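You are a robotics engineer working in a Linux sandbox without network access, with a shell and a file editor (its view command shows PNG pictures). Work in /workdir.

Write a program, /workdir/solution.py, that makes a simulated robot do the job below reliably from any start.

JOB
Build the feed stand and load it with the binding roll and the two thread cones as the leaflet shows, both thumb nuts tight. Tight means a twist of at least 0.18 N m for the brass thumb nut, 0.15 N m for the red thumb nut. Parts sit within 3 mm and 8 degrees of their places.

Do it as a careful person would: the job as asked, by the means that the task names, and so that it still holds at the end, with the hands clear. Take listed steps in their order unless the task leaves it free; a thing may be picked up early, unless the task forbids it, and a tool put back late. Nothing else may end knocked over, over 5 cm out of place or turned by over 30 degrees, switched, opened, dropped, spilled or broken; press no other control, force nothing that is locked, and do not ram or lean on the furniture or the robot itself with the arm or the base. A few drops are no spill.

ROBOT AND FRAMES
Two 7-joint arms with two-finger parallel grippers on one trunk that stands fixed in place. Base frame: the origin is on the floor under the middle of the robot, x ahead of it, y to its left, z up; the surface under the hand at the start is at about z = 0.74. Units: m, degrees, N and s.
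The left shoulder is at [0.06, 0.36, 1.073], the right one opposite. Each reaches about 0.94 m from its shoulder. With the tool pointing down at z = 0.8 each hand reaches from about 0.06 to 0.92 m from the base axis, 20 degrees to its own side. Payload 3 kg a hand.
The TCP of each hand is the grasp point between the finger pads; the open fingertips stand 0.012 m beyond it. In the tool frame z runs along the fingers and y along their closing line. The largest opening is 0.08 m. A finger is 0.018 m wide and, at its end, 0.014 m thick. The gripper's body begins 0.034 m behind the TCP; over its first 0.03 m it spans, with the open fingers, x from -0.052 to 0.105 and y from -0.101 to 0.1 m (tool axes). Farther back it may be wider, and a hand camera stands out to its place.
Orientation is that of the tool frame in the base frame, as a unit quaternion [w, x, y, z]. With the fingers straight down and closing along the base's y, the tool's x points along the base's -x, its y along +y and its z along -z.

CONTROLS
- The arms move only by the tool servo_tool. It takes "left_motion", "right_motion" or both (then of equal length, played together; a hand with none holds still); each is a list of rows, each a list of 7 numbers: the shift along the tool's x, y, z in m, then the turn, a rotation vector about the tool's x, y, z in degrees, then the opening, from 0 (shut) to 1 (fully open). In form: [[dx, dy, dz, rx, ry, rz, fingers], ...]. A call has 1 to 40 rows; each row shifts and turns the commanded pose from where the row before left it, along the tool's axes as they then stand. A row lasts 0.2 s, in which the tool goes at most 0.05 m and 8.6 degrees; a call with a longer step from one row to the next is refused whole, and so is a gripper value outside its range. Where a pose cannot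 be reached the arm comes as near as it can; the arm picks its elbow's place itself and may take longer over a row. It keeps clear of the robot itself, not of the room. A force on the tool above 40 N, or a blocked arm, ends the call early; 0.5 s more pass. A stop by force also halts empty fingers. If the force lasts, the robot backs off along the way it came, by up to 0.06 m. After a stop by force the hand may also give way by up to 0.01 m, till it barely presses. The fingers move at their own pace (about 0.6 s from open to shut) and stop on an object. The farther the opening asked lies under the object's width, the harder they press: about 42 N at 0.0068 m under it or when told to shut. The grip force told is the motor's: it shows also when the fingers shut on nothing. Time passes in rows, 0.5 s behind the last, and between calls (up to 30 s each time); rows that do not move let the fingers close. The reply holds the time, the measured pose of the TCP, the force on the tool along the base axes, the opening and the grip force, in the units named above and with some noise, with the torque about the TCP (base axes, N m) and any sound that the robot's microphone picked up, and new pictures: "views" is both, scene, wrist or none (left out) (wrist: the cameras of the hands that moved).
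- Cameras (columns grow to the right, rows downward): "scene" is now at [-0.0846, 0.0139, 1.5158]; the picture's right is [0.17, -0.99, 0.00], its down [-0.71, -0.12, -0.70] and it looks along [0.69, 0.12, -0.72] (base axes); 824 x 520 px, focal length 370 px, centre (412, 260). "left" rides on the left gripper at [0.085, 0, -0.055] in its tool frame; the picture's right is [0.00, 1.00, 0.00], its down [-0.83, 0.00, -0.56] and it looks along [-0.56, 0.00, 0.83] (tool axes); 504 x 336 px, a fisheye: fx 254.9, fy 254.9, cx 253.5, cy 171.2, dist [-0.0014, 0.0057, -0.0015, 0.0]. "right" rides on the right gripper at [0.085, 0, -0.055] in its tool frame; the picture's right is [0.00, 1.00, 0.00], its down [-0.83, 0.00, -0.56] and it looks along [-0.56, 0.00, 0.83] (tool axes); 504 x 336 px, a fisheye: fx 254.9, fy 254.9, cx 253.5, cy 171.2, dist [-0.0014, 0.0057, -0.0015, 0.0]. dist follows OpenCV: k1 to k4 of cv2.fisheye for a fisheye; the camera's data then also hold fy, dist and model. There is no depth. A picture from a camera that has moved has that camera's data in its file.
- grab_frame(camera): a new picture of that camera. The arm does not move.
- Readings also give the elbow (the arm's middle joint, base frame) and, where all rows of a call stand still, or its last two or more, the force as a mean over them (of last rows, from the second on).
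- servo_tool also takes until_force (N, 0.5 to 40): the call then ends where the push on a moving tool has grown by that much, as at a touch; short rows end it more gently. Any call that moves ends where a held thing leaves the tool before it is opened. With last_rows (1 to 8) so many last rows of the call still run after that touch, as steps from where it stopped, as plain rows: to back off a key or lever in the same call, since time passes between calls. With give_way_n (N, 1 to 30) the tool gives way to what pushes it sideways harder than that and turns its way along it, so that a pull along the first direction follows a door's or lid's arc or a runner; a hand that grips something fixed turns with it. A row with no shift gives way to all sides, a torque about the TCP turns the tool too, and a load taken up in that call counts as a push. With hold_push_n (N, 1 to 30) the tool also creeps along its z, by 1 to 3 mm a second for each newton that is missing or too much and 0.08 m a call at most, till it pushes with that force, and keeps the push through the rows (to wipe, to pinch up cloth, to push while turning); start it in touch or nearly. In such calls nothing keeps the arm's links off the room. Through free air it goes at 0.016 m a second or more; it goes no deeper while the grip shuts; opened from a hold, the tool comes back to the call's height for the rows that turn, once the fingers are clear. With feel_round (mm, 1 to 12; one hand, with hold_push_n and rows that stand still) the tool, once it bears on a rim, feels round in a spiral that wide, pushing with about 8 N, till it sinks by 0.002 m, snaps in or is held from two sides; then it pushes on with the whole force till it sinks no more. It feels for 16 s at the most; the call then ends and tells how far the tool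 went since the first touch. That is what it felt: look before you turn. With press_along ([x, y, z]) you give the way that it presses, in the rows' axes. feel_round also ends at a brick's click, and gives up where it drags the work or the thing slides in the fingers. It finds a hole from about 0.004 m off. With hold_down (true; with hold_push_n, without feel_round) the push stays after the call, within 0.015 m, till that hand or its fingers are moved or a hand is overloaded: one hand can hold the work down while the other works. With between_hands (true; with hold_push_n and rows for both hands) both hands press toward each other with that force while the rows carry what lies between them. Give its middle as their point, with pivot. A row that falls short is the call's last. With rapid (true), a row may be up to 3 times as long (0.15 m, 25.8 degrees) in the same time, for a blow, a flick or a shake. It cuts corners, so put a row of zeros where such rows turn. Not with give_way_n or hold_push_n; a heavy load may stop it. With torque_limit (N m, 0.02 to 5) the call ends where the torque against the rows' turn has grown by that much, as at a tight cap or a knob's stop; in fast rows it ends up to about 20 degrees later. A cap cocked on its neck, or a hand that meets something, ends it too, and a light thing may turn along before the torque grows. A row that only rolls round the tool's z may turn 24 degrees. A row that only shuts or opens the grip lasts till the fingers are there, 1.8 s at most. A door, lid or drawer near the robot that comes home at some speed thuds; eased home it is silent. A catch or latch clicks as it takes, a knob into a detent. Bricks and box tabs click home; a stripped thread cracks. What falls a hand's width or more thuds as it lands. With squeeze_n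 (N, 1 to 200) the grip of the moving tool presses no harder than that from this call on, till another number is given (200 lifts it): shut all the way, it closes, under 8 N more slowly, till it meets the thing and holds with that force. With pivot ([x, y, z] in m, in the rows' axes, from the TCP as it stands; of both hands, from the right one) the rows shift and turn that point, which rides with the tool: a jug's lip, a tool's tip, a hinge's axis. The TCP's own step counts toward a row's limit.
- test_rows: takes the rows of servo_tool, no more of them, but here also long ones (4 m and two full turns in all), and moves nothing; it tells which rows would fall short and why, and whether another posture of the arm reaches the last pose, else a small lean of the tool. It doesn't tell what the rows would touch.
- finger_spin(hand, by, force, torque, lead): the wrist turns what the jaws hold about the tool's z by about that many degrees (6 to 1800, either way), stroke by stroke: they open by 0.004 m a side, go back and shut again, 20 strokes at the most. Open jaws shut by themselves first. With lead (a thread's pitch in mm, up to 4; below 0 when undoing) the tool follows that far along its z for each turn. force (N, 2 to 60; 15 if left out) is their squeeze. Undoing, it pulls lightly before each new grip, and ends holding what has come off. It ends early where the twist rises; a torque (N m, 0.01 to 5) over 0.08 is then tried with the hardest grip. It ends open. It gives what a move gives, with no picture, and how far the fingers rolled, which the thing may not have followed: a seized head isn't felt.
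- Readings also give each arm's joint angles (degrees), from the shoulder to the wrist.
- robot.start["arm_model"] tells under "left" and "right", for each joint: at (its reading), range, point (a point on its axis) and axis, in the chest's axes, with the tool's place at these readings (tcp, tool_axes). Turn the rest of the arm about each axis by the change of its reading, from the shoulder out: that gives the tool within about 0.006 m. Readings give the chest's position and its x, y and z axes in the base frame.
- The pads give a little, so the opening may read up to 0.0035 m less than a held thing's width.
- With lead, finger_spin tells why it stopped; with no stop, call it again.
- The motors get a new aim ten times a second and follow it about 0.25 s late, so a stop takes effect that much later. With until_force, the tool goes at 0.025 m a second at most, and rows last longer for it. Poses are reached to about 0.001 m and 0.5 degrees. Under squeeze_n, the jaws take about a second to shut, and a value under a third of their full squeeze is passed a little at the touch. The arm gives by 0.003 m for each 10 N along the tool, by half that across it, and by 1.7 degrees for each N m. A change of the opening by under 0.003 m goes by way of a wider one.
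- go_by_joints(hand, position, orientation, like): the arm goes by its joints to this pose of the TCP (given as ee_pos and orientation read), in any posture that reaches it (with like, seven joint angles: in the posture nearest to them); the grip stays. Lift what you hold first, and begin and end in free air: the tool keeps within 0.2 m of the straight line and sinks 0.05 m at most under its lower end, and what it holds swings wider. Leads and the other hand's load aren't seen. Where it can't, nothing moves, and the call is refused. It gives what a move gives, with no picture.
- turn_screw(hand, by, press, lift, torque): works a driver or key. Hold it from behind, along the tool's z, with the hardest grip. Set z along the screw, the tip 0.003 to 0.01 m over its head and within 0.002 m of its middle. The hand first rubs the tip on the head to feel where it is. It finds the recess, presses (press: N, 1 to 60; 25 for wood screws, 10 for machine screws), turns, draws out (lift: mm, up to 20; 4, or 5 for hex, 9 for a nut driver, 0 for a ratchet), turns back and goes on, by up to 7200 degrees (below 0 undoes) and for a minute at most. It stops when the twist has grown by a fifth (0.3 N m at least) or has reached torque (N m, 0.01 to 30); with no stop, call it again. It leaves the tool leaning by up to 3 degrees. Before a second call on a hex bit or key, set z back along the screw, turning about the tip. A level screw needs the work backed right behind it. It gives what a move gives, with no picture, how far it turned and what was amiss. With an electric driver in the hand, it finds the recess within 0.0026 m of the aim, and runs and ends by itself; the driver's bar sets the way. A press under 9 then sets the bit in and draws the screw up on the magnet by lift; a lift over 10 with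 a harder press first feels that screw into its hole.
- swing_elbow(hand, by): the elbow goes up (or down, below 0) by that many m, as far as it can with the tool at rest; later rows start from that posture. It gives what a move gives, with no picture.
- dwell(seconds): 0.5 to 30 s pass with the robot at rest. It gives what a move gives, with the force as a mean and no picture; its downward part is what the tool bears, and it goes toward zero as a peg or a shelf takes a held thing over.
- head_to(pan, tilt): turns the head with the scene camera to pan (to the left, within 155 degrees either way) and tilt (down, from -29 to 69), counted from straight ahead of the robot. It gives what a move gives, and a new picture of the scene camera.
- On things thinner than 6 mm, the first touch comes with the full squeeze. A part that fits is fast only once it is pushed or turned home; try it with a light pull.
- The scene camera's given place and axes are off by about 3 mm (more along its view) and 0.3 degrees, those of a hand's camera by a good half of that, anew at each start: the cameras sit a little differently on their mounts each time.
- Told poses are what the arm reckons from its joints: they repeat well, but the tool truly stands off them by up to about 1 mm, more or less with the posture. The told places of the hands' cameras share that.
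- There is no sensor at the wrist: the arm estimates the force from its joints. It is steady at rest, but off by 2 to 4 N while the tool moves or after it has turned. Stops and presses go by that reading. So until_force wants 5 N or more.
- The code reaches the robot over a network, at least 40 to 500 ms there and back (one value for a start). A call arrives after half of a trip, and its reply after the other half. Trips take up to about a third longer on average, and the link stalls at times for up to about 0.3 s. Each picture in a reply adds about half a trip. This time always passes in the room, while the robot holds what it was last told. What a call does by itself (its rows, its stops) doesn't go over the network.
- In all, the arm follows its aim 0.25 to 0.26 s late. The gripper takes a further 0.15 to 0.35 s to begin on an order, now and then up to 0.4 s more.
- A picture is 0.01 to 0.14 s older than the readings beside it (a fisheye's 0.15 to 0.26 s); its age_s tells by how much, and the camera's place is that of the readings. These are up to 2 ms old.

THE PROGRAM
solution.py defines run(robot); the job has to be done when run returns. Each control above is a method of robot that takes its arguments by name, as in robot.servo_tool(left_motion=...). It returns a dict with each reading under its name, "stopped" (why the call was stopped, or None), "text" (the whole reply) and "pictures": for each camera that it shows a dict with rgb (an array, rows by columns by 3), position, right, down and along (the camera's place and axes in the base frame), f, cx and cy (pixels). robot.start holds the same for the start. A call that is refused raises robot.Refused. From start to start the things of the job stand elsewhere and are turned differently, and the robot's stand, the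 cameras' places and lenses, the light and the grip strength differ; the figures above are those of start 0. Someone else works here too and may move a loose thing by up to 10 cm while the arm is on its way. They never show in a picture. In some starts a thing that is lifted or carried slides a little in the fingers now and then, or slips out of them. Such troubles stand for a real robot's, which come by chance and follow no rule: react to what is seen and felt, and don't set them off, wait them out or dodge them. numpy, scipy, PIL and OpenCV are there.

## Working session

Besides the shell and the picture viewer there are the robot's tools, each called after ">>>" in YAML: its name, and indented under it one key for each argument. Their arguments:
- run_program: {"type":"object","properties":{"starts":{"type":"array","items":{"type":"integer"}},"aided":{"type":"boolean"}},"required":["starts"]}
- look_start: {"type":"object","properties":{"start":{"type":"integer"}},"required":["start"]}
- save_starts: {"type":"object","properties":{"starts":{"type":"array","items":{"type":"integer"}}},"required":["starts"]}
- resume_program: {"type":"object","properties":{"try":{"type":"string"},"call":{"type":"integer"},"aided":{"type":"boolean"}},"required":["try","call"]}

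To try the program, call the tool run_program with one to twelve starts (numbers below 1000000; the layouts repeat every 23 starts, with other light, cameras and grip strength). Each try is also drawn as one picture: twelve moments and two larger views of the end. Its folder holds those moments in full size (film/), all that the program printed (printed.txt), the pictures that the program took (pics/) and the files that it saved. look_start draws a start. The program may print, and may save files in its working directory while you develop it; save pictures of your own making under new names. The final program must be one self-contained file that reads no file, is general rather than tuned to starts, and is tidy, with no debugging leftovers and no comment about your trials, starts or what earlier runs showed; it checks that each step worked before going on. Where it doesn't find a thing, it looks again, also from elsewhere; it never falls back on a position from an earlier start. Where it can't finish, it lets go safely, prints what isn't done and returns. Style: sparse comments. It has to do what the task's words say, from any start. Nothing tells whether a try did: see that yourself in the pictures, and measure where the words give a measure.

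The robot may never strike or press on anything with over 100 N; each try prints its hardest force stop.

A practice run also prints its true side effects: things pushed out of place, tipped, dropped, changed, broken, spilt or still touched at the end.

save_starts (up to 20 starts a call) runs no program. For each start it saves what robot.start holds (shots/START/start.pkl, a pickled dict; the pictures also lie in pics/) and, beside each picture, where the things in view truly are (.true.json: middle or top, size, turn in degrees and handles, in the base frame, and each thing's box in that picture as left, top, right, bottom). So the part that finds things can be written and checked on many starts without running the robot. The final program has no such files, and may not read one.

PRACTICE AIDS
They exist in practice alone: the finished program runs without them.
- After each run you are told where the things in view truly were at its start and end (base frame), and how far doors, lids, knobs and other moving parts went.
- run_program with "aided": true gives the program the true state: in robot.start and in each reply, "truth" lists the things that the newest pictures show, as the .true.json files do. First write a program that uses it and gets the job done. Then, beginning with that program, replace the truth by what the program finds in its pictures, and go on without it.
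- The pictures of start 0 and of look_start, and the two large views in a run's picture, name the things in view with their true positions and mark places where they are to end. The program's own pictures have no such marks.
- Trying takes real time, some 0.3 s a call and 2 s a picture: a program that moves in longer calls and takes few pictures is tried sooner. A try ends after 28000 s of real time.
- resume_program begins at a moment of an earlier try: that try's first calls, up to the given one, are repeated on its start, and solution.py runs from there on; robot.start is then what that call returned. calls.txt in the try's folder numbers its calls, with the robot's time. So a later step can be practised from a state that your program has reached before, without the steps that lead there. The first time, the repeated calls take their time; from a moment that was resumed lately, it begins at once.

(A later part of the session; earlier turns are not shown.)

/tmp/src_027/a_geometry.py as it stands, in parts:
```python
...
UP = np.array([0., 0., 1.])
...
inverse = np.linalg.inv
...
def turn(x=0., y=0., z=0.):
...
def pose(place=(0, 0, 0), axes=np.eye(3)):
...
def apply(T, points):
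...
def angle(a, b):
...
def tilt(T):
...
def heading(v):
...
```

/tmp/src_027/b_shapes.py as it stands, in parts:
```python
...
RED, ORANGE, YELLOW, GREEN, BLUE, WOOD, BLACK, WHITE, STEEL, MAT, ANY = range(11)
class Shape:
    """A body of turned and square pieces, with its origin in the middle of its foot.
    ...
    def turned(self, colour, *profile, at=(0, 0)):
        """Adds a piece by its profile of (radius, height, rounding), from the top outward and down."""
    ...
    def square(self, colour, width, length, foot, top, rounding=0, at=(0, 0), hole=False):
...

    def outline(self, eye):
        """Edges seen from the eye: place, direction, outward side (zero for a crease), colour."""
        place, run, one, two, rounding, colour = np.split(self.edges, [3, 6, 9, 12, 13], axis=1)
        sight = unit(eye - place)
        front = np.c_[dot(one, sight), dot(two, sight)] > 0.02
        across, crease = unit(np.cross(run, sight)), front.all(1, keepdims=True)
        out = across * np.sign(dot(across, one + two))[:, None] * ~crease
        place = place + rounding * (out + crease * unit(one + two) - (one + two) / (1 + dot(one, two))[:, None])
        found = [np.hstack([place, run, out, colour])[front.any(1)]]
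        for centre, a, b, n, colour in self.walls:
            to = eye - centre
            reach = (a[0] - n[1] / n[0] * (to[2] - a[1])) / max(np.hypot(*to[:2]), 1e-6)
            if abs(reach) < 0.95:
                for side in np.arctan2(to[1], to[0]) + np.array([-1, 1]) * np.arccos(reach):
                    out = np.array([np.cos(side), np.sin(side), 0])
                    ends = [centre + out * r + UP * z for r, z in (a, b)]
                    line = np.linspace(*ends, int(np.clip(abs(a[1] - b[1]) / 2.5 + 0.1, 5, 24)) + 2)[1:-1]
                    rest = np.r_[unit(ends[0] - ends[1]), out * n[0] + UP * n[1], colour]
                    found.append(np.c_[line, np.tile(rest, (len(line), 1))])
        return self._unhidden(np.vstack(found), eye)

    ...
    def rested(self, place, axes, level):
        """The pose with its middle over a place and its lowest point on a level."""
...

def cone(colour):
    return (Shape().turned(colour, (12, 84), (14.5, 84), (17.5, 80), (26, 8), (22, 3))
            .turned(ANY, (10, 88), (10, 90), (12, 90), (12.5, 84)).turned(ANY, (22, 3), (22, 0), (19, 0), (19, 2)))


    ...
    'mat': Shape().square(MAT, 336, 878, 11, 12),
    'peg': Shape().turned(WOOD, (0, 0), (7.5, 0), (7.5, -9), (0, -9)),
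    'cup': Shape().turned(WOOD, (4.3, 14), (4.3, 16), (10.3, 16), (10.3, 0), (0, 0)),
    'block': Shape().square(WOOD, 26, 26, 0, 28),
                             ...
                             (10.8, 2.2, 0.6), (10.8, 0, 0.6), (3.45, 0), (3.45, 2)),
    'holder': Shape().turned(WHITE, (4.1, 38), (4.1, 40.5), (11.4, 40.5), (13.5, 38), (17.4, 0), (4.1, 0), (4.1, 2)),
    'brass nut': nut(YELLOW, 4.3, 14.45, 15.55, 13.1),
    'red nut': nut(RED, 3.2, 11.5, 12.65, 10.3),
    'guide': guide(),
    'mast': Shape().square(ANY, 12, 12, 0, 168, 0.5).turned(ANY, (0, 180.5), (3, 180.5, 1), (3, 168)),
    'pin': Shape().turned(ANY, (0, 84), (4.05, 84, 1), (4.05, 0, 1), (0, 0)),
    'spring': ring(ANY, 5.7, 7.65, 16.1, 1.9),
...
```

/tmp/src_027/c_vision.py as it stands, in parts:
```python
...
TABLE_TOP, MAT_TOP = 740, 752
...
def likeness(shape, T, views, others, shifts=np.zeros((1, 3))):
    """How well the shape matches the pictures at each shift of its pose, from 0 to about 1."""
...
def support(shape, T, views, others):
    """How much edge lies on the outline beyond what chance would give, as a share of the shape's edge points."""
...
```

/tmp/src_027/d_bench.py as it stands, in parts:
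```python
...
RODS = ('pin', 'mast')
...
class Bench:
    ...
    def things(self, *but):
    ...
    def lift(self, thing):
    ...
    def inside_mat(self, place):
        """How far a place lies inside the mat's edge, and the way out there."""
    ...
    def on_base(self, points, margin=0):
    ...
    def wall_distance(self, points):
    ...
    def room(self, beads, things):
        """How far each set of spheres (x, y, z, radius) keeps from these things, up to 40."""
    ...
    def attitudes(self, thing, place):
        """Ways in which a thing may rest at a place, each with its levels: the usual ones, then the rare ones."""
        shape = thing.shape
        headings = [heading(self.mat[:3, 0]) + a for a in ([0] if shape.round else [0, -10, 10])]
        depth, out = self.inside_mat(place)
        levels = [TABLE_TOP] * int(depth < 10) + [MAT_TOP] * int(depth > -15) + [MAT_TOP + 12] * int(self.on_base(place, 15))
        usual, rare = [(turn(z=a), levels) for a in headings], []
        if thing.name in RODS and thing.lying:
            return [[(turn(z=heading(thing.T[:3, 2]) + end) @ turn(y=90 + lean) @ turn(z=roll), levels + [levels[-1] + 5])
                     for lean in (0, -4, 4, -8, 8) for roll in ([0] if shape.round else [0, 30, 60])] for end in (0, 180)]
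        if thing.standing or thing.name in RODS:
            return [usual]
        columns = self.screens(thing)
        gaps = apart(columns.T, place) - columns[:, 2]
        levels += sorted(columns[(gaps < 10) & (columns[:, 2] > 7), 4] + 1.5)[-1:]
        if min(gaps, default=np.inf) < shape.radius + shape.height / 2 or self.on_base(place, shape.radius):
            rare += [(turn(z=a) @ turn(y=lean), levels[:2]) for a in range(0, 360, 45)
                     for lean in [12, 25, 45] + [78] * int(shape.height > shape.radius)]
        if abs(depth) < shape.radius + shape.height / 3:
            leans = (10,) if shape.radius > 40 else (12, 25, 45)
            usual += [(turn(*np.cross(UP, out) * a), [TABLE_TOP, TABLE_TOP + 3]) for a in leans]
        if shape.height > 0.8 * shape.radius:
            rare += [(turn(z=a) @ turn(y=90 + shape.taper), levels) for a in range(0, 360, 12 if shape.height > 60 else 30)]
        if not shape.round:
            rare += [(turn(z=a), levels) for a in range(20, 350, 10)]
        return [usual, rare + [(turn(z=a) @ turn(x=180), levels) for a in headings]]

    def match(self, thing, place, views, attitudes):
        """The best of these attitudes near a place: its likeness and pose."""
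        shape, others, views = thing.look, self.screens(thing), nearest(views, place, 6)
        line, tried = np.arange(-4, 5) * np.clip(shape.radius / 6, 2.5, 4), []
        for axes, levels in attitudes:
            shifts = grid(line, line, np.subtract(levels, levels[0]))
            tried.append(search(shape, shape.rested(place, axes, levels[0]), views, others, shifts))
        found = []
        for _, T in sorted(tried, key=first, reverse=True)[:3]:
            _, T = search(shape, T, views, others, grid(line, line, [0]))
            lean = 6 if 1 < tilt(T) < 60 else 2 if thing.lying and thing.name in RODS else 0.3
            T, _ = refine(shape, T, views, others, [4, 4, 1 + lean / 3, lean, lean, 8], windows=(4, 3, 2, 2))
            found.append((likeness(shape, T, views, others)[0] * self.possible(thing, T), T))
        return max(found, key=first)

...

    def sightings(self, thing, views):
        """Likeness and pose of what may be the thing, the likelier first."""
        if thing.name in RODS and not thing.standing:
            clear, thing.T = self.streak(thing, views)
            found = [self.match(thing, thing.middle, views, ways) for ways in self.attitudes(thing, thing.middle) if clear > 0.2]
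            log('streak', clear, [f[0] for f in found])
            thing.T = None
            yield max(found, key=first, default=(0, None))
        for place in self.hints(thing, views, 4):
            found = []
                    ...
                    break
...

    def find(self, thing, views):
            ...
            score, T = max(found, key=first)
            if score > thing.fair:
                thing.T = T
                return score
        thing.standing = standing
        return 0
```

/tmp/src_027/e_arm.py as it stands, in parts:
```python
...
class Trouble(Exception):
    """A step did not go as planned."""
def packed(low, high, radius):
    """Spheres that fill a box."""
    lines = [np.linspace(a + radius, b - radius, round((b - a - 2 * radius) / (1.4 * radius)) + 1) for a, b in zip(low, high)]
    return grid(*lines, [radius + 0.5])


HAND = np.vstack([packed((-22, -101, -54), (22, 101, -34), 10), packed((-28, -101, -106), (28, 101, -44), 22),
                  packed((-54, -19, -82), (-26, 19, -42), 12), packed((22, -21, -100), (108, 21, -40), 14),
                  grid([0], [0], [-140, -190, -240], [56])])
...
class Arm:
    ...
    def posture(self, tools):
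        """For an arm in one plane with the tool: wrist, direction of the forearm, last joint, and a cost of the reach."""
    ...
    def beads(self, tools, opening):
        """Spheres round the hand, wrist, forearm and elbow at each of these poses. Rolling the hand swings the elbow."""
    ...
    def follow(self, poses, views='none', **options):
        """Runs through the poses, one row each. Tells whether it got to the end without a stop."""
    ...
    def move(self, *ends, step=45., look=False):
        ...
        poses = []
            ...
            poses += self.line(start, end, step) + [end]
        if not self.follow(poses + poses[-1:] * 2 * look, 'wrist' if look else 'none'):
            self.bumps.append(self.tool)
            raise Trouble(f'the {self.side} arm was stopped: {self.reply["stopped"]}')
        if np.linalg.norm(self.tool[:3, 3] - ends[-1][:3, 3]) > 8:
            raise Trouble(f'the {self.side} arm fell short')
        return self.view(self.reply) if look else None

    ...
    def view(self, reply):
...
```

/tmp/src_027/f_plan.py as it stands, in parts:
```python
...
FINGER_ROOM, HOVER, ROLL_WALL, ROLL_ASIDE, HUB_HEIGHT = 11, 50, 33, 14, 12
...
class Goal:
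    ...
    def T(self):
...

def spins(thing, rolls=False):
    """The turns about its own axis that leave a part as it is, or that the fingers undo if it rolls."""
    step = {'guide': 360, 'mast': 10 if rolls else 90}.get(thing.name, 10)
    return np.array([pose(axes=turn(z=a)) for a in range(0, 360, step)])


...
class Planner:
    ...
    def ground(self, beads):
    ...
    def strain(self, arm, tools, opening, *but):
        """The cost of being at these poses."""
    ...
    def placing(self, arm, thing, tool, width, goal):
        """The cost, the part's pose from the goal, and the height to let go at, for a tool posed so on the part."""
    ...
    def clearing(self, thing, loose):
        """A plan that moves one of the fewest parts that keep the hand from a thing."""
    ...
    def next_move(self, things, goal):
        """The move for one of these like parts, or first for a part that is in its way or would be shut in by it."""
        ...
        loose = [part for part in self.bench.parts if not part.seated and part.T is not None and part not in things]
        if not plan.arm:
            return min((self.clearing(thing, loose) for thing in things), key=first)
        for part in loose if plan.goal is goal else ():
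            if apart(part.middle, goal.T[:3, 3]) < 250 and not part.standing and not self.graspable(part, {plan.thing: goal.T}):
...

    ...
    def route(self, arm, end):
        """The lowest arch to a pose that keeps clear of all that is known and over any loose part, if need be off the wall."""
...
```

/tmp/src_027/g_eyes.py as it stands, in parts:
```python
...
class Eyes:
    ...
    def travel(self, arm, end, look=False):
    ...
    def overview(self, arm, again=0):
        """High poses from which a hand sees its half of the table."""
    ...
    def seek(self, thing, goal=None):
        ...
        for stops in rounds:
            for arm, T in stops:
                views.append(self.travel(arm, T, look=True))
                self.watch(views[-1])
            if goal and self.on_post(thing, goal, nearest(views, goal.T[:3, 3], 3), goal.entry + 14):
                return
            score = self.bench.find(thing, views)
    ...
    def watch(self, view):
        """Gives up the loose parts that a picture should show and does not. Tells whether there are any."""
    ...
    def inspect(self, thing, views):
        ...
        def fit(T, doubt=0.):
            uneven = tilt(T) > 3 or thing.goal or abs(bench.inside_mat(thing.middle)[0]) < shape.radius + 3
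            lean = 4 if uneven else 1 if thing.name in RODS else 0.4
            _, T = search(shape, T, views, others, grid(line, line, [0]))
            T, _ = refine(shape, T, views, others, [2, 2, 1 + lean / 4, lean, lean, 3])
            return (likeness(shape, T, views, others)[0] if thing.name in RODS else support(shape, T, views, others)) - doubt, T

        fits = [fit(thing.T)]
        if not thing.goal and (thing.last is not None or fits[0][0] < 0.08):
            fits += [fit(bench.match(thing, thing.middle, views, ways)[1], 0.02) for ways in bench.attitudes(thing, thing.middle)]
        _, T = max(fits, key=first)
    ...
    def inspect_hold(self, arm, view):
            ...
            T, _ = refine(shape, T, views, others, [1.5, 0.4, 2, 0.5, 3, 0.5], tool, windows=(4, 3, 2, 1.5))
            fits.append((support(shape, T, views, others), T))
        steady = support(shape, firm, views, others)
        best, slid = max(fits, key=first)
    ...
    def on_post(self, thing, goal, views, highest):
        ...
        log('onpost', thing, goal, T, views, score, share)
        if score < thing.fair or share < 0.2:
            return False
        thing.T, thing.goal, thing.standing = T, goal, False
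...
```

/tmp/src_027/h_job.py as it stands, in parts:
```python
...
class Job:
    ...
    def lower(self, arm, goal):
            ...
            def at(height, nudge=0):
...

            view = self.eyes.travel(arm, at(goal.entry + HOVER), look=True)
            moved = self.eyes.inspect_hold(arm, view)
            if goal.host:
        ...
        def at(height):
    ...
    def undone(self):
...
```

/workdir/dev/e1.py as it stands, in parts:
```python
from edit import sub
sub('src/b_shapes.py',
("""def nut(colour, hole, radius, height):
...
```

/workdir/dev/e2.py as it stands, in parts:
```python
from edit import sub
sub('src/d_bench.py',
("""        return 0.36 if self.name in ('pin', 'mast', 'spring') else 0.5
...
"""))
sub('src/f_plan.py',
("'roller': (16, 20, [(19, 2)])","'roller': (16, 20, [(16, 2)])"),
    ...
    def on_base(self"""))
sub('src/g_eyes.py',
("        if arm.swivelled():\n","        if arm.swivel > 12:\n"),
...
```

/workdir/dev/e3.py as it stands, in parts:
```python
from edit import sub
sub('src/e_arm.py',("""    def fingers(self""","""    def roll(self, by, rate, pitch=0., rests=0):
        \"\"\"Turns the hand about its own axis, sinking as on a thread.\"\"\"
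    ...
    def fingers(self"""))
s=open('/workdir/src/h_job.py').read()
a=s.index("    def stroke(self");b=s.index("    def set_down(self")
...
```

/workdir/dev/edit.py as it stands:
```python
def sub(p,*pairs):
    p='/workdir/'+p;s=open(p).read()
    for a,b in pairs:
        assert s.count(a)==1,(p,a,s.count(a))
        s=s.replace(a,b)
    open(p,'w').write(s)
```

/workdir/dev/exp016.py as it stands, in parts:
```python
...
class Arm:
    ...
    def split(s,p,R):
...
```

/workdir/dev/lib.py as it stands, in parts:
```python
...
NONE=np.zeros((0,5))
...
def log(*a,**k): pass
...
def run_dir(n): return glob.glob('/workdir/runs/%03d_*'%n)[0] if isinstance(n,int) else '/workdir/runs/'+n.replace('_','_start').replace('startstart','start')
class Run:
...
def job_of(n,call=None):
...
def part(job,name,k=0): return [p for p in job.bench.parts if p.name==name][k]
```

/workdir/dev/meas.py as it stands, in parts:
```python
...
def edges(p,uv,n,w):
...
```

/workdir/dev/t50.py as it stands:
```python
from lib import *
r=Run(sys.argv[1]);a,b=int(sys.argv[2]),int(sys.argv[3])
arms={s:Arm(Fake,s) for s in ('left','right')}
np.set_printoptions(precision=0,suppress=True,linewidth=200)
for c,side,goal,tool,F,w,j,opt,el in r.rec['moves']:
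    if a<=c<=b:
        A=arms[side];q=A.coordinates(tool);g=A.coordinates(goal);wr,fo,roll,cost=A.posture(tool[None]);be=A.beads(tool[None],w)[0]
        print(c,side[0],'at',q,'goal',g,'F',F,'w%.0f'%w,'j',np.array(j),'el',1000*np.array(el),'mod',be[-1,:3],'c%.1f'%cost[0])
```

```bash
cd /workdir/dev && pgrep -f t71 | head -2; sed -n '122,140p' ../runs/027_start66/log.txt | cut -c1-170; echo; sed -n '200,228p' ../runs/027_start56/log.txt | cut -c1-170; OMP_NUM_THREADS=1 python t50.py 027_56 366 371 | cut -c1-200; OMP_NUM_THREADS=1 python t50.py 027_62 391 396 | cut -c1-200;  OMP_NUM_THREADS=1 python t50.py 027_66 226 240 | cut -c1-200
```

```text
8894
8898
 217   535   host base [-0.0, -0.3, 0.1] [-0.0, -0.0, 0.1] share 0.81 at [694.6, 10.4, 752.1] t0.1
 217   535   onpost brass nut [0.1, -0.4, -0.1] t0.0 score 0.70 share 0.61 
 218   537 PLAN pin pin right cost 0.4 pitch 0 from [593.0, -205.0, 751.0] 
 221   545   inspect pin [-0.1, -0.0, 0.2] [0.0, 0.2, 0.0] score 0.79 share 0.79 
 222   548   inspect pin [0.2, 0.8, 0.0] [0.2, -0.2, -0.0] score 0.84 share 0.84 
 225   552   grip w 7.4 (8.0) F [2.2, 1.4, -1.5] 24.1
 226   554 STOPPED stopped in row 5 (right hand): the held thing left the tool; the commanded pose is now the measured one [592.8, -204.7, 866.6]
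 226   554 TROUBLE the pin slipped out of the fingers
 232   572   onpost pin [0.0, 0.0, -2.2] t0.1 score 0.22 share 0.16 
 232   572 streak 0.026487614933001485 []
 232   572 found pin 0.49 [592.6, -205.8, 751.3] t0 False
 236   584 TROUBLE no clear way for the left arm
 238   586 PLAN pin pin right cost 0.4 pitch 0 from [593.0, -206.0, 751.0] 
 240   592   inspect pin [0.3, 0.4, 0.1] [0.0, -0.1, 0.0] score 0.64 share 0.64 
 241   595   inspect pin [0.2, 0.9, 0.1] [0.6, -0.2, -0.0] score 0.72 share 0.72 
 244   600   grip w 7.4 (8.0) F [1.3, -0.3, -0.4] 24.1
 246   608   hold firm [-0.2, 0.2, -0.2] [-0.0, -0.1, -0.0] slid [1.4, 0.2, -3.0] [-0.1, -3.0, 0.0] [0.34, 0.41]  
 246   608   host base [0.3, 0.3, -0.2] [0.0, -0.0, -0.1] share 0.84 at [694.9, 10.7, 751.9] t0.1
 248   612   entry left 1.4 F [1.8, -0.4, 1.7] z 847.3 

 338   820 PLAN black cone black cone right cost 0.0 pitch 0 from [673.0, -425.0, 753.0] 
 339   823   inspect black cone [0.5, 0.5, -1.1] [-0.9, 0.4, 0.0] score 0.89 share 0.22 
 340   826   inspect black cone [0.3, -0.2, 0.1] [0.2, -0.6, 0.0] score 0.92 share 0.16 
 343   832   grip w 36.5 (37.0) F [0.4, 2.0, -0.7] 24.0
 345   837 STOPPED stopped in row 14 (right hand): the held thing left the tool; the commanded pose is now the measured one [673.1, -36.9, 976.3]
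 345   837 SOUND ['heard: thud']
 345   837 TROUBLE the black cone slipped out of the fingers
 350   850   onpost black cone [-0.3, 0.8, 11.4] t0.7 score 0.17 share 0.12 
 350   850 found black cone 0.94 [672.2, -208.8, 751.1] t0 False
 350   850 PLAN black cone black cone right cost 0.0 pitch 0 from [672.0, -209.0, 751.0] 
 351   856   inspect black cone [0.2, 0.9, 1.0] [-0.2, 0.3, -0.1] score 0.89 share 0.20 
 352   860   inspect black cone [0.2, 0.3, -0.3] [0.7, -0.1, -134.4] score 0.87 share 0.13 
 355   871   grip w 36.7 (37.0) F [2.1, 0.2, 3.2] 24.3
 357   881   hold firm [-0.2, 0.7, -0.7] [-0.3, -0.0, -0.0] slid [-0.1, 0.7, -0.8] [-0.4, -0.0, -0.0] [0.15, 0.15]  
 357   881   host base [-0.3, -0.6, 0.1] [0.0, 0.0, 0.0] share 0.83 at [693.7, 10.9, 752.0] t0.2
 357   881   host pin [-0.1, -0.5, 0.0] [0.4, -0.1, 0.0] share 0.71 at [675.5, -12.1, 764.2] t0.4
 359   886   entry left 0.5 F [1.5, -1.0, 0.5] z 921.5 
 361   890   down left 1.7 F [-1.5, -1.4, 2.4] z 873.5 
 364   895   onpost black cone [0.8, -0.2, -1.2] t1.1 score 0.82 share 0.58 
 364   895 PLAN red cone red cone right cost 4.4 pitch 32 from [941.0, -354.0, 741.0] 
 365   899   inspect red cone [0.4, 0.5, -0.7] [-0.2, 0.3, 0.0] score 0.88 share 0.19 
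 366   904   inspect red cone [-0.1, -0.2, -0.0] [-0.1, -0.0, 0.0] score 0.91 share 0.15 
 369   909 TROUBLE the fingers met something at the red cone
 374   924   onpost red cone [-0.4, 0.2, 6.2] t0.5 score 0.23 share 0.19 
 374   924 found red cone 0.95 [942.0, -353.6, 739.9] t0 False
 374   924 PLAN red cone red cone right cost 5.6 pitch 32 from [942.0, -354.0, 740.0] 
 375   930   inspect red cone [-0.8, -0.4, -0.4] [0.4, -0.3, 0.1] score 0.85 share 0.19 
 376   933   inspect red cone [0.4, 0.4, 0.7] [-0.3, -0.2, -0.2] score 0.89 share 0.17 
 379   938   grip w 36.7 (37.0) F [-1.5, 0.0, -2.1] 24.5
366 r at [ 941. -352.  852.  -12.  -29.  -19.] goal [ 942. -353.  849.  -12.  -31.  -20.] F [ 4. -4.  5.] w48 j [ 10.  73. -17.  46.   2.  34.  27.] el [ 385. -329. 1091.] mod [ 423. -277. 1168.] c0.8
367 r at [ 942. -353.  847.  -12.  -29.  -20.] goal [ 942. -353.  840.  -12.  -31.  -20.] F [ 8. -2. 13.] w48 j [  9.  74. -17.  43.   2.  35.  27.] el [ 385. -331. 1082.] mod [ 423. -278. 1162.] c0.9
368 r at [ 942. -353.  841.  -11.  -27.  -18.] goal [ 942. -353.  820.  -12.  -31.  -20.] F [ 2. -2.  4.] w48 j [  8.  77. -16.  38.   2.  39.  25.] el [ 386. -336. 1067.] mod [ 421. -285. 1149.] c1.0
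369 r at [ 941. -354.  840.  -11.  -27.  -18.] goal [ 942. -353.  820.  -12.  -31.  -20.] F [ 4. -2.  3.] w48 j [  8.  77. -16.  38.   2.  40.  25.] el [ 386. -336. 1065.] mod [ 421. -286. 1149.] c1.0
370 r at [ 939. -354.  839.  -11.  -26.  -17.] goal [ 941. -354.  840.  -11.  -27.  -18.] F [ 3. -1. -2.] w59 j [  8.  77. -16.  38.   2.  40.  24.] el [ 386. -337. 1066.] mod [ 421. -288. 1149.] c1.0
371 r at [ 940. -353.  899.  -11.  -28.  -18.] goal [ 939. -354.  900.  -11.  -26.  -17.] F [ 0. -1. -0.] w59 j [ 10.  68. -16.  48.   2.  39.  24.] el [ 382. -328. 1120.] mod [ 415. -281. 1199.] c0.8
391 l at [ 706. -174.  839.   -5.  -46. -114.] goal [ 705. -175.  839.   -6.  -46. -114.] F [-2. -4. -0.] w23 j [ 50.  61. -15.  71. -52.  19. -22.] el [ 279.  133. 1158.] mod [ 236.   42. 1176.] c1.8
392 l at [ 704. -174.  796.  -11.  -47. -180.] goal [ 704. -174.  796.  -10.  -47. -180.] F [-4. -8. -0.] w23 j [ 45.  65. -11.  67. -67.  15. -74.] el [ 297.  142. 1131.] mod [ 250.   80. 1146.] cinf
393 l at [ 707. -174.  788.  -12.  -45. -180.] goal [ 707. -174.  788.  -12.  -45. -180.] F [-3. -6. -1.] w23 j [ 43.  67.  -8.  65. -65.  14. -79.] el [ 304.  149. 1122.] mod [ 264.   97. 1147.] cinf
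394 l at [ 707. -175.  771.  -12.  -45. -180.] goal [ 707. -174.  768.  -12.  -45. -180.] F [0. 1. 6.] w23 j [ 43.  70.  -8.  63. -65.  14. -78.] el [ 305.  147. 1107.] mod [ 265.   96. 1131.] cinf
395 l at [ 707. -175.  771.  -12.  -45. -180.] goal [ 707. -174.  768.  -12.  -45. -180.] F [-2.  1. 10.] w23 j [ 43.  70.  -9.  63. -66.  13. -77.] el [ 305.  147. 1107.] mod [ 265.   95. 1130.] cinf
396 l at [ 707. -175.  772.  -12.  -45. -181.] goal [ 707. -175.  771.  -12.  -45. -180.] F [-1. -1.  2.] w34 j [ 43.  70.  -9.  63. -66.  13. -77.] el [ 305.  147. 1107.] mod [ 265.   95. 1131.] cinf
226 r at [ 593. -205.  867.    1.   -0.  160.] goal [ 593. -205.  866.    0.   -0.  160.] F [ 2.  0. -2.] w0 j [  -2.   20.   18.  126.  -10.   34. -137.] el [ 243. -341. 1343.] mod [ 299. -396. 1392.
227 r at [ 593. -205.  867.    1.   -0.  160.] goal [ 593. -205.  867.    1.   -0.  160.] F [ 1.  0. -1.] w11 j [  -2.   20.   18.  127.  -10.   34. -137.] el [ 243. -341. 1343.] mod [ 299. -396. 1392
228 r at [ 593. -205.  900.    1.   -0.  160.] goal [ 593. -205.  900.    1.   -0.  160.] F [ 1. -0. -1.] w11 j [  -3.   16.   19.  126.   -8.   38. -138.] el [ 224. -342. 1355.] mod [ 277. -393. 1409
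229 r at [ 563. -213.  994.    0.    0.  -54.] goal [ 564. -213.  993.    0.    0.  -54.] F [ 7. -2.  4.] w11 j [ 11.   2.   5. 129.   0.  50.  70.] el [ 147. -335. 1387.] mod [ 197. -293. 1451.] c0.2
230 r at [ 590. -370. 1120.    0.   -0.   -0.] goal [ 590. -370. 1120.    0.    0.    0.] F [ 4. -2.  3.] w11 j [  4.  -5.  -5. 117.  -0.  68.  -0.] el [ 114. -363. 1395.] mod [ 144. -363. 1472.] c0.0
231 r at [ 563. -213.  992.   -0.   -0.   47.] goal [ 564. -213.  993.    0.    0.   46.] F [ 4. -3.  0.] w11 j [ 13.   2.   3. 129.  -1.  49. -30.] el [ 147. -335. 1387.] mod [ 197. -330. 1450.] c0.0
232 r at [ 564. -212.  993.   -0.    0.  146.] goal [ 564. -213.  993.    0.    0.  146.] F [ 1.  0. -1.] w11 j [  11.    2.    5.  129.   -0.   50. -129.] el [ 148. -335. 1386.] mod [ 198. -372. 1450
233 r at [ 591. -370. 1120.    0.   -0.    0.] goal [ 590. -370. 1120.    0.    0.    0.] F [ 4. -2.  2.] w11 j [ -0.  -5.  -1. 117.   0.  68.  -1.] el [ 115. -362. 1395.] mod [ 145. -364. 1472.] c0.0
234 l at [ 579.  141. 1020.   -0.   -0.   -0.] goal [ 580.  140. 1020.    0.    0.   -0.] F [-0.  1.  1.] w43 j [ 19.   6.   4. 119.  -0.  55.  23.] el [ 165.  318. 1379.] mod [ 206.  289. 1448.] c0.0
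235 l at [ 590.  370. 1121.   -0.   -0.    0.] goal [ 590.  370. 1120.    0.    0.   -0.] F [ 1.  0. -0.] w43 j [  7.  -5.  -8. 117.  -1.  68.  -1.] el [ 115.  365. 1395.] mod [ 145.  363. 1472.] c0.0
236 l at [ 579.  391. 1020.   -0.   -0.   -0.] goal [ 580.  390. 1020.    0.    0.    0.] F [1. 1. 2.] w43 j [  6.  -1.  -9. 128.  -0.  53.  -3.] el [ 135.  366. 1391.] mod [ 183.  369. 1458.] c0.0
237 l at [ 579.  391. 1020.   -0.    0.   -0.] goal [ 579.  391. 1020.   -0.   -0.   -0.] F [1. 1. 1.] w54 j [  6.  -1.  -9. 128.  -0.  54.  -3.] el [ 136.  365. 1391.] mod [ 184.  369. 1457.] c0.0
238 l at [ 579.  390. 1050.   -0.    0.   -0.] goal [ 579.  391. 1050.   -0.    0.   -0.] F [ 0.  2. -0.] w54 j [  6.  -3.  -9. 126.  -0.  58.  -3.] el [ 124.  367. 1393.] mod [ 167.  368. 1463.] c0.0
239 l at [ 589.  370. 1120.    0.   -0.   -0.] goal [ 590.  370. 1120.    0.    0.   -0.] F [1. 1. 0.] w54 j [  7.  -5.  -7. 117.  -1.  68.  -0.] el [ 114.  364. 1395.] mod [ 144.  359. 1472.] c0.0
240 r at [ 592. -206.  892.   -0.    0.   90.] goal [ 593. -206.  891.   -0.    0.   90.] F [ 2. -1.  1.] w19 j [  7.  16.   9. 126.  -4.  38. -70.] el [ 225. -326. 1353.] mod [ 282. -344. 1405.] c0.0
```

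```bash
cd /workdir/dev && cat t71.out; python - <<'EOF'
from edit import sub
sub('src/e_arm.py',
("""    lines = [np.linspace(a + radius, b - radius, round((b - a - 2 * radius) / (1.4 * radius)) + 1) for a, b in zip(low, high)]
""","""    lines = [np.linspace(a + radius, b - radius, int(np.ceil((b - a - 2 * radius) / (1.25 * radius))) + 1)
             for a, b in zip(low, high)]
"""),
("""        if not self.follow(poses + poses[-1:] * 2 * look, 'wrist' if look else 'none'):
            self.bumps.append(self.tool)
            raise Trouble(f'the {self.side} arm was stopped: {self.reply["stopped"]}')
        if np.linalg.norm(self.tool[:3, 3] - ends[-1][:3, 3]) > 8:
            raise Trouble(f'the {self.side} arm fell short')
""","""        through = self.follow(poses + poses[-1:] * 2 * look, 'wrist' if look else 'none')
        if not through or np.linalg.norm(self.tool[:3, 3] - ends[-1][:3, 3]) > 8:
            self.bumps.append(self.tool)
            raise Trouble(f'the {self.side} arm ' + ('fell short' if through else 'was stopped'))
"""))
EOF
cat > t75.py <<'EOF'
from lib import *
np.set_printoptions(precision=1,suppress=True,linewidth=200)
print(len(HAND))
for n,st,cs,name in (('027_63',389,(391,398,400,407),'black cone'),('027_56',364,(366,367,368),'red cone'),('027_62',389,(394,),'mast')):
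    job=job_of(n,st);r=Run(n)
    for c,side,goal,tool,F,w,j,opt,el in r.rec['moves']:
        if c in cs:
            A=job.arms[side=='right'];be=A.beads(tool[None],w)
            G=[(job.bench.room(be[0][:,None],[t]),t) for t in job.bench.things()];G.sort(key=lambda g:g[0].min())
            print(n,c,[(t.name,g.min().round(1),apply(inverse(tool),be[0,g.argmin(),:3])) for g,t in G[:3]],'ground',job.planner.ground(be))
job=job_of('027_66',236);A=job.arms[0];O=job.eyes.overview(A)+job.eyes.overview(A,1)
for a,b in zip(O,O[1:]):
    A.tool=a
    be=A.beads(b[None],43);g=job.bench.wall_distance(be[0,:,:3])-be[0,:,3]
    try: job.planner.route(A,b);ok=True
    except Trouble: ok=False
    print(ok,b[:3,3],A.posture(b[None])[3],g.min(),g.argmin(),len(g))
EOF
OMP_NUM_THREADS=1 python t75.py 2>&1 | head -30
```

```text
121
027_63 391 [('mast', np.float64(-4.0), array([  6. , -52.7, -84. ])), ('black cone', np.float64(24.0), array([ 6.5, 26.6,  9.5])), ('base', np.float64(40.0), array([-6.5, 26.6,  9.5]))] ground [102.8]
027_63 398 [('mast', np.float64(-3.6), array([  6. , -52.7, -84. ])), ('black cone', np.float64(21.5), array([ 6.5, 26.4,  9.5])), ('base', np.float64(40.0), array([-6.5, 26.4,  9.5]))] ground [101.]
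027_63 400 [('mast', np.float64(1.6), array([  6. , -52.7, -66. ])), ('base', np.float64(40.0), array([-6.5, 31.9,  9.5])), ('yellow flange', np.float64(40.0), array([-6.5, 31.9,  9.5]))] ground [121.]
027_63 407 [('mast', np.float64(5.1), array([  6. , -52.7, -66. ])), ('base', np.float64(40.0), array([-6.5, 31.8,  9.5])), ('yellow flange', np.float64(40.0), array([-6.5, 31.8,  9.5]))] ground [122.3]
027_56 366 [('mast', np.float64(4.0), array([  6., -79., -84.])), ('red cone', np.float64(13.7), array([  6.5, -26.4,   9.5])), ('base', np.float64(40.0), array([-6.5, 26.4,  9.5]))] ground [82.3]
027_56 367 [('mast', np.float64(4.7), array([  6., -79., -84.])), ('red cone', np.float64(11.0), array([  6.5, -26.4,   9.5])), ('base', np.float64(40.0), array([-6.5, 26.4,  9.5]))] ground [77.8]
027_56 368 [('red cone', np.float64(7.1), array([  6.5, -26.4,   9.5])), ('mast', np.float64(7.9), array([  6., -79., -84.])), ('base', np.float64(40.0), array([-6.5, 26.4,  9.5]))] ground [74.8]
027_62 394 [('mast', np.float64(3.4), array([ -6.5, -14.1,   9.5])), ('cup', np.float64(21.3), array([-42.,  -7., -70.])), ('peg', np.float64(24.0), array([ 6.5, 23.4,  9.5]))] ground [1.5]
True [ 579.6  390.4 1020. ] [0.] 27.993859126691234 131 214
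True [ 769.6  340.4 1020. ] [0.] -18.42325793011628 213 214
True [ 769.6  160.4 1020. ] [0.3] 188.61116078539334 84 214
True [ 564.6  270.4 1020. ] [0.] 68.68851220706631 213 214
True [ 674.6  390.4 1020. ] [0.1] 69.02680051426879 205 214
True [ 754.6  260.4 1020. ] [0.] 65.09373693693271 213 214
True [ 674.6   50.4 1020. ] [0.] 81.83878026290193 213 214
True [ 634.6   70.4 1020. ] [0.3] 195.38733726301507 213 214
```

```bash
cd /workdir/dev && cat t71.out; python - <<'EOF'
from edit import sub
sub('src/e_arm.py',("(1.25 * radius)","(1.4 * radius)"),("packed((-28, -101, -106), (28, 101, -44), 22)","packed((-31, -101, -106), (31, 101, -44), 22)"))
sub('src/b_shapes.py',
("""    def outline(self, eye):
""","""    def stressed(self, telling, weight):
        \"\"\"Gives the most telling edges more weight.\"\"\"
        self.edges = np.vstack([self.edges] + [self.edges[telling]] * (weight - 1))
        return self

    def outline(self, eye):
"""),
("""def cone(colour):
""","""def holder():
    shape = Shape().turned(WHITE, (4.1, 40.5), (11.4, 40.5), (13.5, 38), (17.4, 0), (4.1, 0), (4.1, 2))
    return shape.turned(ANY, (4.1, 38), (4.1, 40.5), (6, 40.5)).stressed(shape.edges[:, 13] == ANY, 2)


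def mast():
    shape = Shape().square(ANY, 12, 12, 0, 168, 0.5).turned(ANY, (0, 180.5), (3, 180.5, 1), (3, 168))
    return shape.stressed(shape.edges[:, 2] < 1, 3)


def peg():
    shape = Shape().turned(WOOD, (0, 0), (7.5, 0), (7.5, -9), (0, -9))
    shape.slabs = np.vstack([shape.slabs, [0, 0, 3, 0, 10]])
    return shape


def cone(colour):
"""),
("""    'peg': Shape().turned(WOOD, (0, 0), (7.5, 0), (7.5, -9), (0, -9)),
""","""    'peg': peg(),
"""),
("""    'holder': Shape().turned(WHITE, (4.1, 38), (4.1, 40.5), (11.4, 40.5), (13.5, 38), (17.4, 0), (4.1, 0), (4.1, 2)),
""","""    'holder': holder(),
"""),
("""    'mast': Shape().square(ANY, 12, 12, 0, 168, 0.5).turned(ANY, (0, 180.5), (3, 180.5, 1), (3, 168)),
""","""    'mast': mast(),
"""))
sub('src/d_bench.py',
("""            return [[(turn(z=heading(thing.T[:3, 2]) + end) @ turn(y=90 + lean) @ turn(z=roll), levels + [levels[-1] + 5])
                     for lean in (0, -4, 4, -8, 8) for roll in ([0] if shape.round else [0, 30, 60])] for end in (0, 180)]
""","""            ends = [turn(z=heading(thing.T[:3, 2]) + end) for end in ([0] if shape.round else [0, 180])]
            return [[(end @ turn(y=90 + lean), levels) for lean in leans] for end in ends for leans in ([0], [-8, -4, 4, 8])]
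"""),
("""            lean = 6 if 1 < tilt(T) < 60 else 2 if thing.lying and thing.name in RODS else 0.3
""","""            lean = 6 if 1 < tilt(T) < 60 else 2 if thing.name in RODS and tilt(T) % 90 > 1 else 0.3
"""))
EOF
cat > t76.py <<'EOF'
"""lying mast: scores of each way to lie, in the pictures of a run"""
from lib import *
np.set_printoptions(precision=1,suppress=True,linewidth=200)
for n,st,groups in (('027_62',389,[(382,383,384),(387,388,389),(400,401,402),(391,),(391,392),(418,),(418,419),(420,),(420,421),(422,),(422,423)]),('027_62',433,[(433,),(434,),(437,438,439)])):
    job=job_of(n,st);r=Run(n);b=job.bench;m=part(job,'mast');T0=m.T
    if st==433: T0=m.shape.rested([572,-231,0],turn(z=180)@turn(y=90),MAT_TOP)
    print(T0[:3,2:].T)
    for g in groups:
        V=[r.view(c) for c in g if c in r.files];m.T=T0
        F=[b.match(m,m.middle,V,w) for w in b.attitudes(m,m.middle)]
        print(g,len(V),[('%.2f'%s,apply(T,UP*90),'%.1f'%tilt(T)) for s,T in F])
EOF
OMP_NUM_THREADS=1 python t76.py 2>&1 | sed 's/array//g' | head -30
```

```text
[[  -1.     0.1   -0. ]
 [ 806.2 -183.7  760.3]]
(382, 383, 384) 3 [('0.82', ([ 718. , -177.7,  757.1]), '89.5'), ('0.83', ([ 717.5, -177.4,  757.8]), '89.9'), ('0.76', ([ 727.3, -178.2,  757.8]), '90.0'), ('0.74', ([ 727.5, -177.2,  759.9]), '88.6')]
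(387, 388, 389) 3 [('0.87', ([ 716.9, -176.4,  757.5]), '91.1'), ('0.86', ([ 716.9, -175.9,  758.3]), '90.9'), ('0.70', ([ 719.4, -177.2,  757.2]), '89.7'), ('0.81', ([ 727.7, -177. ,  759.3]), '88.4')]
(400, 401, 402) 2 [('0.91', ([ 717.1, -175.7,  757.7]), '91.0'), ('0.88', ([ 716.9, -176.5,  759.7]), '90.1'), ('0.78', ([ 718.9, -176.1,  756.6]), '89.1'), ('0.81', ([ 728. , -177.6,  759.9]), '89.2')]
(391,) 1 [('0.79', ([ 715.1, -176.7,  758.1]), '92.2'), ('0.72', ([ 718.7, -174.7,  762.2]), '87.0'), ('0.82', ([ 727.4, -177.3,  758.8]), '88.5'), ('0.81', ([ 730. , -176.3,  760.9]), '92.0')]
(391, 392) 2 [('0.74', ([ 707.1, -176.7,  757. ]), '89.7'), ('0.84', ([ 715.9, -176.7,  758.8]), '91.2'), ('0.81', ([ 727.5, -178.5,  756.9]), '90.2'), ('0.80', ([ 720.7, -177.5,  757.7]), '90.3')]
(418,) 1 [('0.60', ([ 717.3, -176.7,  758. ]), '90.2'), ('0.56', ([ 713.2, -178.7,  761.9]), '92.4'), ('0.58', ([ 728.5, -178.6,  759.5]), '90.3'), ('0.46', ([ 724.4, -180.3,  762.8]), '86.7')]
(418, 419) 2 [('0.59', ([ 725.4, -177.8,  758.5]), '90.0'), ('0.63', ([ 717.3, -176.7,  763.7]), '86.1'), ('0.76', ([ 728. , -178. ,  758.6]), '90.2'), ('0.49', ([ 710.4, -176.1,  762.1]), '94.9')]
(420,) 1 [('0.52', ([ 725.8, -177.9,  758.1]), '89.9'), ('0.54', ([ 711.8, -180. ,  763.2]), '92.0'), ('0.58', ([ 728.7, -178.7,  759. ]), '90.1'), ('0.35', ([ 727.6, -177.7,  763.7]), '85.9')]
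(420, 421) 2 [('0.62', ([ 703.4, -175.9,  758.1]), '90.1'), ('0.42', ([ 727. , -177.9,  763. ]), '85.3'), ('0.78', ([ 728.3, -178.3,  758.3]), '90.1'), ('0.58', ([ 728.1, -178.2,  762.2]), '87.5')]
(422,) 1 [('0.61', ([ 716.6, -177.2,  758.9]), '90.5'), ('0.57', ([ 712.6, -179.2,  762.4]), '92.7'), ('0.59', ([ 728.5, -178.6,  759.5]), '89.9'), ('0.50', ([ 724.2, -180.6,  763.1]), '86.9')]
(422, 423) 2 [('0.71', ([ 718. , -176.3,  757.2]), '90.2'), ('0.58', ([ 715.8, -176.3,  762.5]), '94.9'), ('0.57', ([ 706.8, -175.3,  757.2]), '89.6'), ('0.51', ([ 713.6, -176. ,  761.8]), '85.0')]
[[  -1.     0.     0. ]
 [ 662.2 -231.   758. ]]
(433,) 1 [('0.89', ([ 570.5, -230.1,  757.1]), '92.8'), ('0.83', ([ 573.1, -230. ,  762.7]), '86.8'), ('0.83', ([ 582.6, -230. ,  758.2]), '87.9'), ('0.91', ([ 582.5, -230. ,  768.5]), '81.7')]
(434,) 1 [('0.77', ([ 573.3, -230.9,  757.3]), '89.2'), ('0.69', ([ 576. , -228.9,  761.9]), '86.2'), ('0.75', ([ 585.2, -230.5,  757.8]), '91.8'), ('0.59', ([ 573.5, -229.3,  761. ]), '93.2')]
(437, 438, 439) 3 [('0.88', ([ 571.8, -229.6,  758. ]), '90.7'), ('0.89', ([ 571.8, -229.6,  758.7]), '90.2'), ('0.79', ([ 582.6, -229.3,  757.8]), '89.9'), ('0.83', ([ 582.6, -229.5,  759.2]), '88.8')]
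```

```bash
cd /workdir/dev && cat t71.out; python - <<'EOF'
from edit import sub
sub('src/d_bench.py',
("""            lean = 6 if 1 < tilt(T) < 60 else 2 if thing.name in RODS and tilt(T) % 90 > 1 else 0.3
""","""            lean = 6 if 1 < tilt(T) < 60 else 2 if thing.name in RODS and 1 < tilt(T) % 90 < 89 else 0.3
"""),
("""    def sightings(self, thing, views):
""","""    def settle(self, thing, T):
        \"\"\"Takes a pose as measured, but lays a rod flat that seems to lie nearly so.\"\"\"
        thing.T = T
        if thing.name in RODS and thing.lying:
            level = MAT_TOP + 12 * self.on_base(thing.middle) if self.inside_mat(thing.middle)[0] > 0 else TABLE_TOP
            flat = thing.shape.rested(thing.middle, turn(z=heading(T[:3, 2])) @ turn(y=90), level)
            if apply(T, [[0, 0, 0], UP * thing.shape.height])[:, 2].max() < flat[2, 3] + 4.5:
                thing.T = flat

    def sightings(self, thing, views):
"""),
("""            if score > thing.fair:
                thing.T = T
                return score
""","""            if score > thing.fair:
                self.settle(thing, T)
                return score
"""))
sub('src/g_eyes.py',
("""            for arm, T in stops:
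                views.append(self.travel(arm, T, look=True))
                self.watch(views[-1])
""","""            for arm, T in stops:
                if self.planner.strain(arm, T[None], 80)[0] < np.inf:
                    views.append(self.travel(arm, T, look=True))
                    self.watch(views[-1])
"""),
("""            lean = 4 if uneven else 1 if thing.name in RODS else 0.4
""","""            lean = 1 if thing.name in RODS and not thing.goal else 4 if uneven else 0.4
"""),
("""            return (likeness(shape, T, views, others)[0] if thing.name in RODS else support(shape, T, views, others)) - doubt, T
""","""            return support(shape, T, views, others) - doubt, T
"""),
("""        if not thing.goal and (thing.last is not None or fits[0][0] < 0.08):
""","""        if not thing.goal and thing.name not in RODS and (thing.last is not None or fits[0][0] < 0.08):
"""),
("""        if score > thing.fair:
            thing.T = T
""","""        if score > thing.fair:
            bench.settle(thing, T)
"""),
("""            fits.append((support(shape, T, views, others), T))
""","""            fits.append((support(shape, T, views, others) - 0.002 * angle(T[:3, 2], firm[:3, 2]), T))
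"""),
("""        if score < thing.fair or share < 0.2:
""","""        if score < thing.fair or share < (0.42 if thing.name in RODS else 0.2):
"""))
sub('src/f_plan.py',
("""def spins(thing, rolls=False):
    \"\"\"The turns about its own axis that leave a part as it is, or that the fingers undo if it rolls.\"\"\"
    step = {'guide': 360, 'mast': 10 if rolls else 90}.get(thing.name, 10)
    return np.array([pose(axes=turn(z=a)) for a in range(0, 360, step)])
""","""def spins(thing, flips=False):
    \"\"\"The turns about its own axis that leave a part as it is, and if asked those end over end.\"\"\"
    turns = [pose(axes=turn(z=a)) for a in range(0, 360, {'guide': 360, 'mast': 90}.get(thing.name, 10))]
    if flips and thing.name in ('pin', 'spring'):
        turns += [pose(UP * thing.shape.height, turn(x=180)) @ T for T in turns]
    return np.array(turns)
"""),
("""        if not plan.arm:
            return min((self.clearing(thing, loose) for thing in things), key=first)
""","""        if plan.cost > 9:
            plan = min([plan] + [self.clearing(thing, loose) for thing in things], key=first)
"""))
sub('src/h_job.py',
("""            view = self.eyes.travel(arm, at(goal.entry + HOVER), look=True)
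""","""            view = self.eyes.travel(arm, at(goal.entry + HOVER + 35 * (thing.name == 'mast')), look=True)
"""))
EOF
cat > t77.py <<'EOF'
"""plans for a rod that lies at random places: t77.py run name count"""
from lib import *
import time
np.set_printoptions(precision=0,suppress=True,linewidth=200)
n,name,count=sys.argv[1],sys.argv[2],int(sys.argv[3]);rng=np.random.default_rng(int(sys.argv[4]) if len(sys.argv)>4 else 0)
S=Run(n).rec['states']
call=[int(l.split()[0]) for l in open(run_dir(n)+'/log.txt') if 'PLAN '+name in l][0]
for k in range(count):
    job=job_of(n,call);b=job.bench;t=[p for p in b.parts if p.name==name and not p.seated][0];home=t.T[:3,3];b.lift(t)
    step=[s for s in job.undone() if s.name==name][0];goal=job.goal(step)
    while True:
        f=rng.uniform();p=home*f+goal.T[:3,3]*(1-f)+rng.normal(0,60,3)
        lvl=MAT_TOP+12*b.on_base(p)
        T=t.shape.rested(p,turn(z=rng.uniform(0,360))@turn(y=90+t.shape.taper),lvl);pts=apply(T,np.linspace([0,0,0],UP*t.shape.height,20))
        r=t.shape.slabs[:,2].max()
        if b.inside_mat(p)[0]>10 and b.room(np.c_[pts,np.full(20,r)][None],b.things(t))[0]>0 and (lvl>MAT_TOP or not b.on_base(pts,r).any()) and b.wall_distance(pts).min()>r: break
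    t.T=T;out=['%s h%d'%(t.middle,heading(T[:3,2]))];t0=time.time()
    for it in range(5):
        plan=job.planner.next_move([t],goal)
        if not plan.arm: out.append('**NONE**');break
        q=plan.thing;c,turns,h=job.planner.placing(plan.arm,q,plan.grip.tool,plan.grip.width,plan.goal)
        out.append('%s:%s c%.1f p%d at%d lean%d%s'%(q.name,plan.arm.side[0],plan.cost,angle(plan.grip.tool[:3,2],-UP),plan.grip.tool[2,3],angle(plan.tool[:3,2],-UP),'' if plan.goal is goal else ' >%s t%d'%(plan.goal.T[:2,3],tilt(plan.goal.T))))
        b.lift(q);q.T=plan.goal.T@turns
        if plan.goal is goal: break
    print('%ds'%(time.time()-t0),' | '.join(out),flush=True)
EOF
(OMP_NUM_THREADS=1 timeout 500 python t77.py 027_47 mast 14 2>&1 | head -20 > /tmp/a.out) & OMP_NUM_THREADS=1 timeout 500 python t77.py 027_47 pin 14 2>&1 | head -20; wait; cat /tmp/a.out
```

```text
spring 22 steady [0.08 0.11 0.15] margin [-0.06 -0.04 -0.01 -0.01] recovered 0.05 0.0
brass nut 30 steady [0.04 0.07 0.15] margin [-0.06 -0.06 -0.03 -0.01] recovered 0.9 0.8
pin 44 steady [0.16 0.34 0.42] margin [-0.14 -0.11 -0.03  0.03] recovered 0.0 0.23
mast 29 steady [0.06 0.15 0.2 ] margin [-0.08 -0.05 -0.02  0.02] recovered 0.0 0.1
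black cone 24 steady [0.06 0.12 0.15] margin [-0.08 -0.06  0.01  0.03] recovered 0.29 0.92
red cone 22 steady [0.12 0.13 0.16] margin [-0.1  -0.1  -0.1  -0.09] recovered 0.18 0.95
guide 20 steady [0.04 0.04 0.05] margin [0.   0.   0.   0.02] recovered 0.0 0.0
red nut 27 steady [-0.02  0.05  0.09] margin [-0.02 -0.01  0.01  0.02] recovered 0.81 0.37
2s [679. -82. 768.] h-23 | pin:r c8.1 p52 at59 lean36
40s [ 611. -259.  756.] h-97 | pin:r c22.3 p110 at65 lean19 >[ 676. -154.] t89 | pin:r c4.4 p52 at79 lean37
1s [629. -15. 768.] h152 | pin:r c5.1 p52 at59 lean37
0s [690. -17. 768.] h-60 | pin:r c4.8 p52 at59 lean37
36s [572.  64. 756.] h107 | pin:r c22.0 p100 at48 lean10 >[539. 110.] t89 | pin:r c3.9 p39 at85 lean51
32s [665. -23. 768.] h179 | pin:l c18.1 p77 at72 lean13 >[ 676. -197.] t89 | pin:r c4.9 p45 at62 lean45
36s [ 750. -123.  756.] h165 | pad:r c0.4 p0 at14 lean0 >[ 675. -190.] t0 | pin:r c20.0 p77 at72 lean12 >[ 609. -291.] t89 | pin:r c5.5 p52 at79 lean36
3s [733. -97. 768.] h149 | pin:l c13.8 p70 at74 lean19 >[575.  89.] t0 | pin:l c0.2 p0 at70 lean0
3s [ 675. -107.  768.] h24 | pin:l c13.2 p61 at76 lean28 >[575.  89.] t0 | pin:l c0.2 p0 at70 lean0
54s [717.  19. 768.] h93 | pin:r c19.6 p100 at48 lean9 >[539. 110.] t89 | pin:r c3.9 p39 at85 lean51
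1s [648. -55. 768.] h-148 | pin:l c5.2 p39 at65 lean51
3s [691.   8. 768.] h3 | pin:l c16.9 p70 at54 lean19 >[575.  89.] t0 | pin:l c0.2 p0 at70 lean0
5s [710. -50. 768.] h-107 | pin:l c14.9 p70 at54 lean20 >[575.  89.] t0 | pin:l c0.2 p0 at70 lean0
1s [ 597. -234.  756.] h137 | pin:r c5.3 p45 at54 lean45
22s [ 855. -262.  758.] h-63 | mast:r c21.3 p110 at111 lean20 >[ 645. -170.] t89 | mast:r c5.0 p39 at127 lean50
0s [846. -76. 758.] h93 | **NONE**
0s [ 758. -136.  758.] h-148 | **NONE**
1s [ 847. -239.  758.] h-50 | **NONE**
1s [ 752. -104.  770.] h60 | **NONE**
17s [ 795. -112.  758.] h-143 | mast:r c20.1 p77 at92 lean13 >[ 485. -271.] t89 | mast:r c3.7 p39 at127 lean50
3s [ 781. -150.  758.] h-177 | mast:r c18.4 p77 at92 lean13 >[ 497. -225.] t89 | mast:r c4.0 p39 at127 lean50
20s [ 716. -242.  758.] h-71 | mast:r c19.1 p70 at93 lean20 >[ 485. -281.] t89 | mast:r c3.7 p39 at127 lean50
0s [ 863. -192.  758.] h-73 | **NONE**
12s [764. -76. 770.] h152 | mast:r c19.2 p89 at90 lean0 >[ 610. -102.] t89 | mast:r c4.5 p39 at127 lean50
1s [ 784. -333.  758.] h-31 | mast:r c18.9 p70 at93 lean19 >[ 530. -409.] t89 | mast:r c4.2 p39 at127 lean50
20s [ 624. -191.  758.] h171 | mast:r c20.7 p110 at86 lean20 >[ 685. -220.] t89 | mast:r c4.8 p32 at130 lean56
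18s [ 829. -221.  758.] h-23 | mast:r c21.9 p110 at86 lean19 >[ 655. -230.] t89 | mast:r c4.8 p32 at130 lean56
0s [ 865. -172.  758.] h-67 | **NONE**
```

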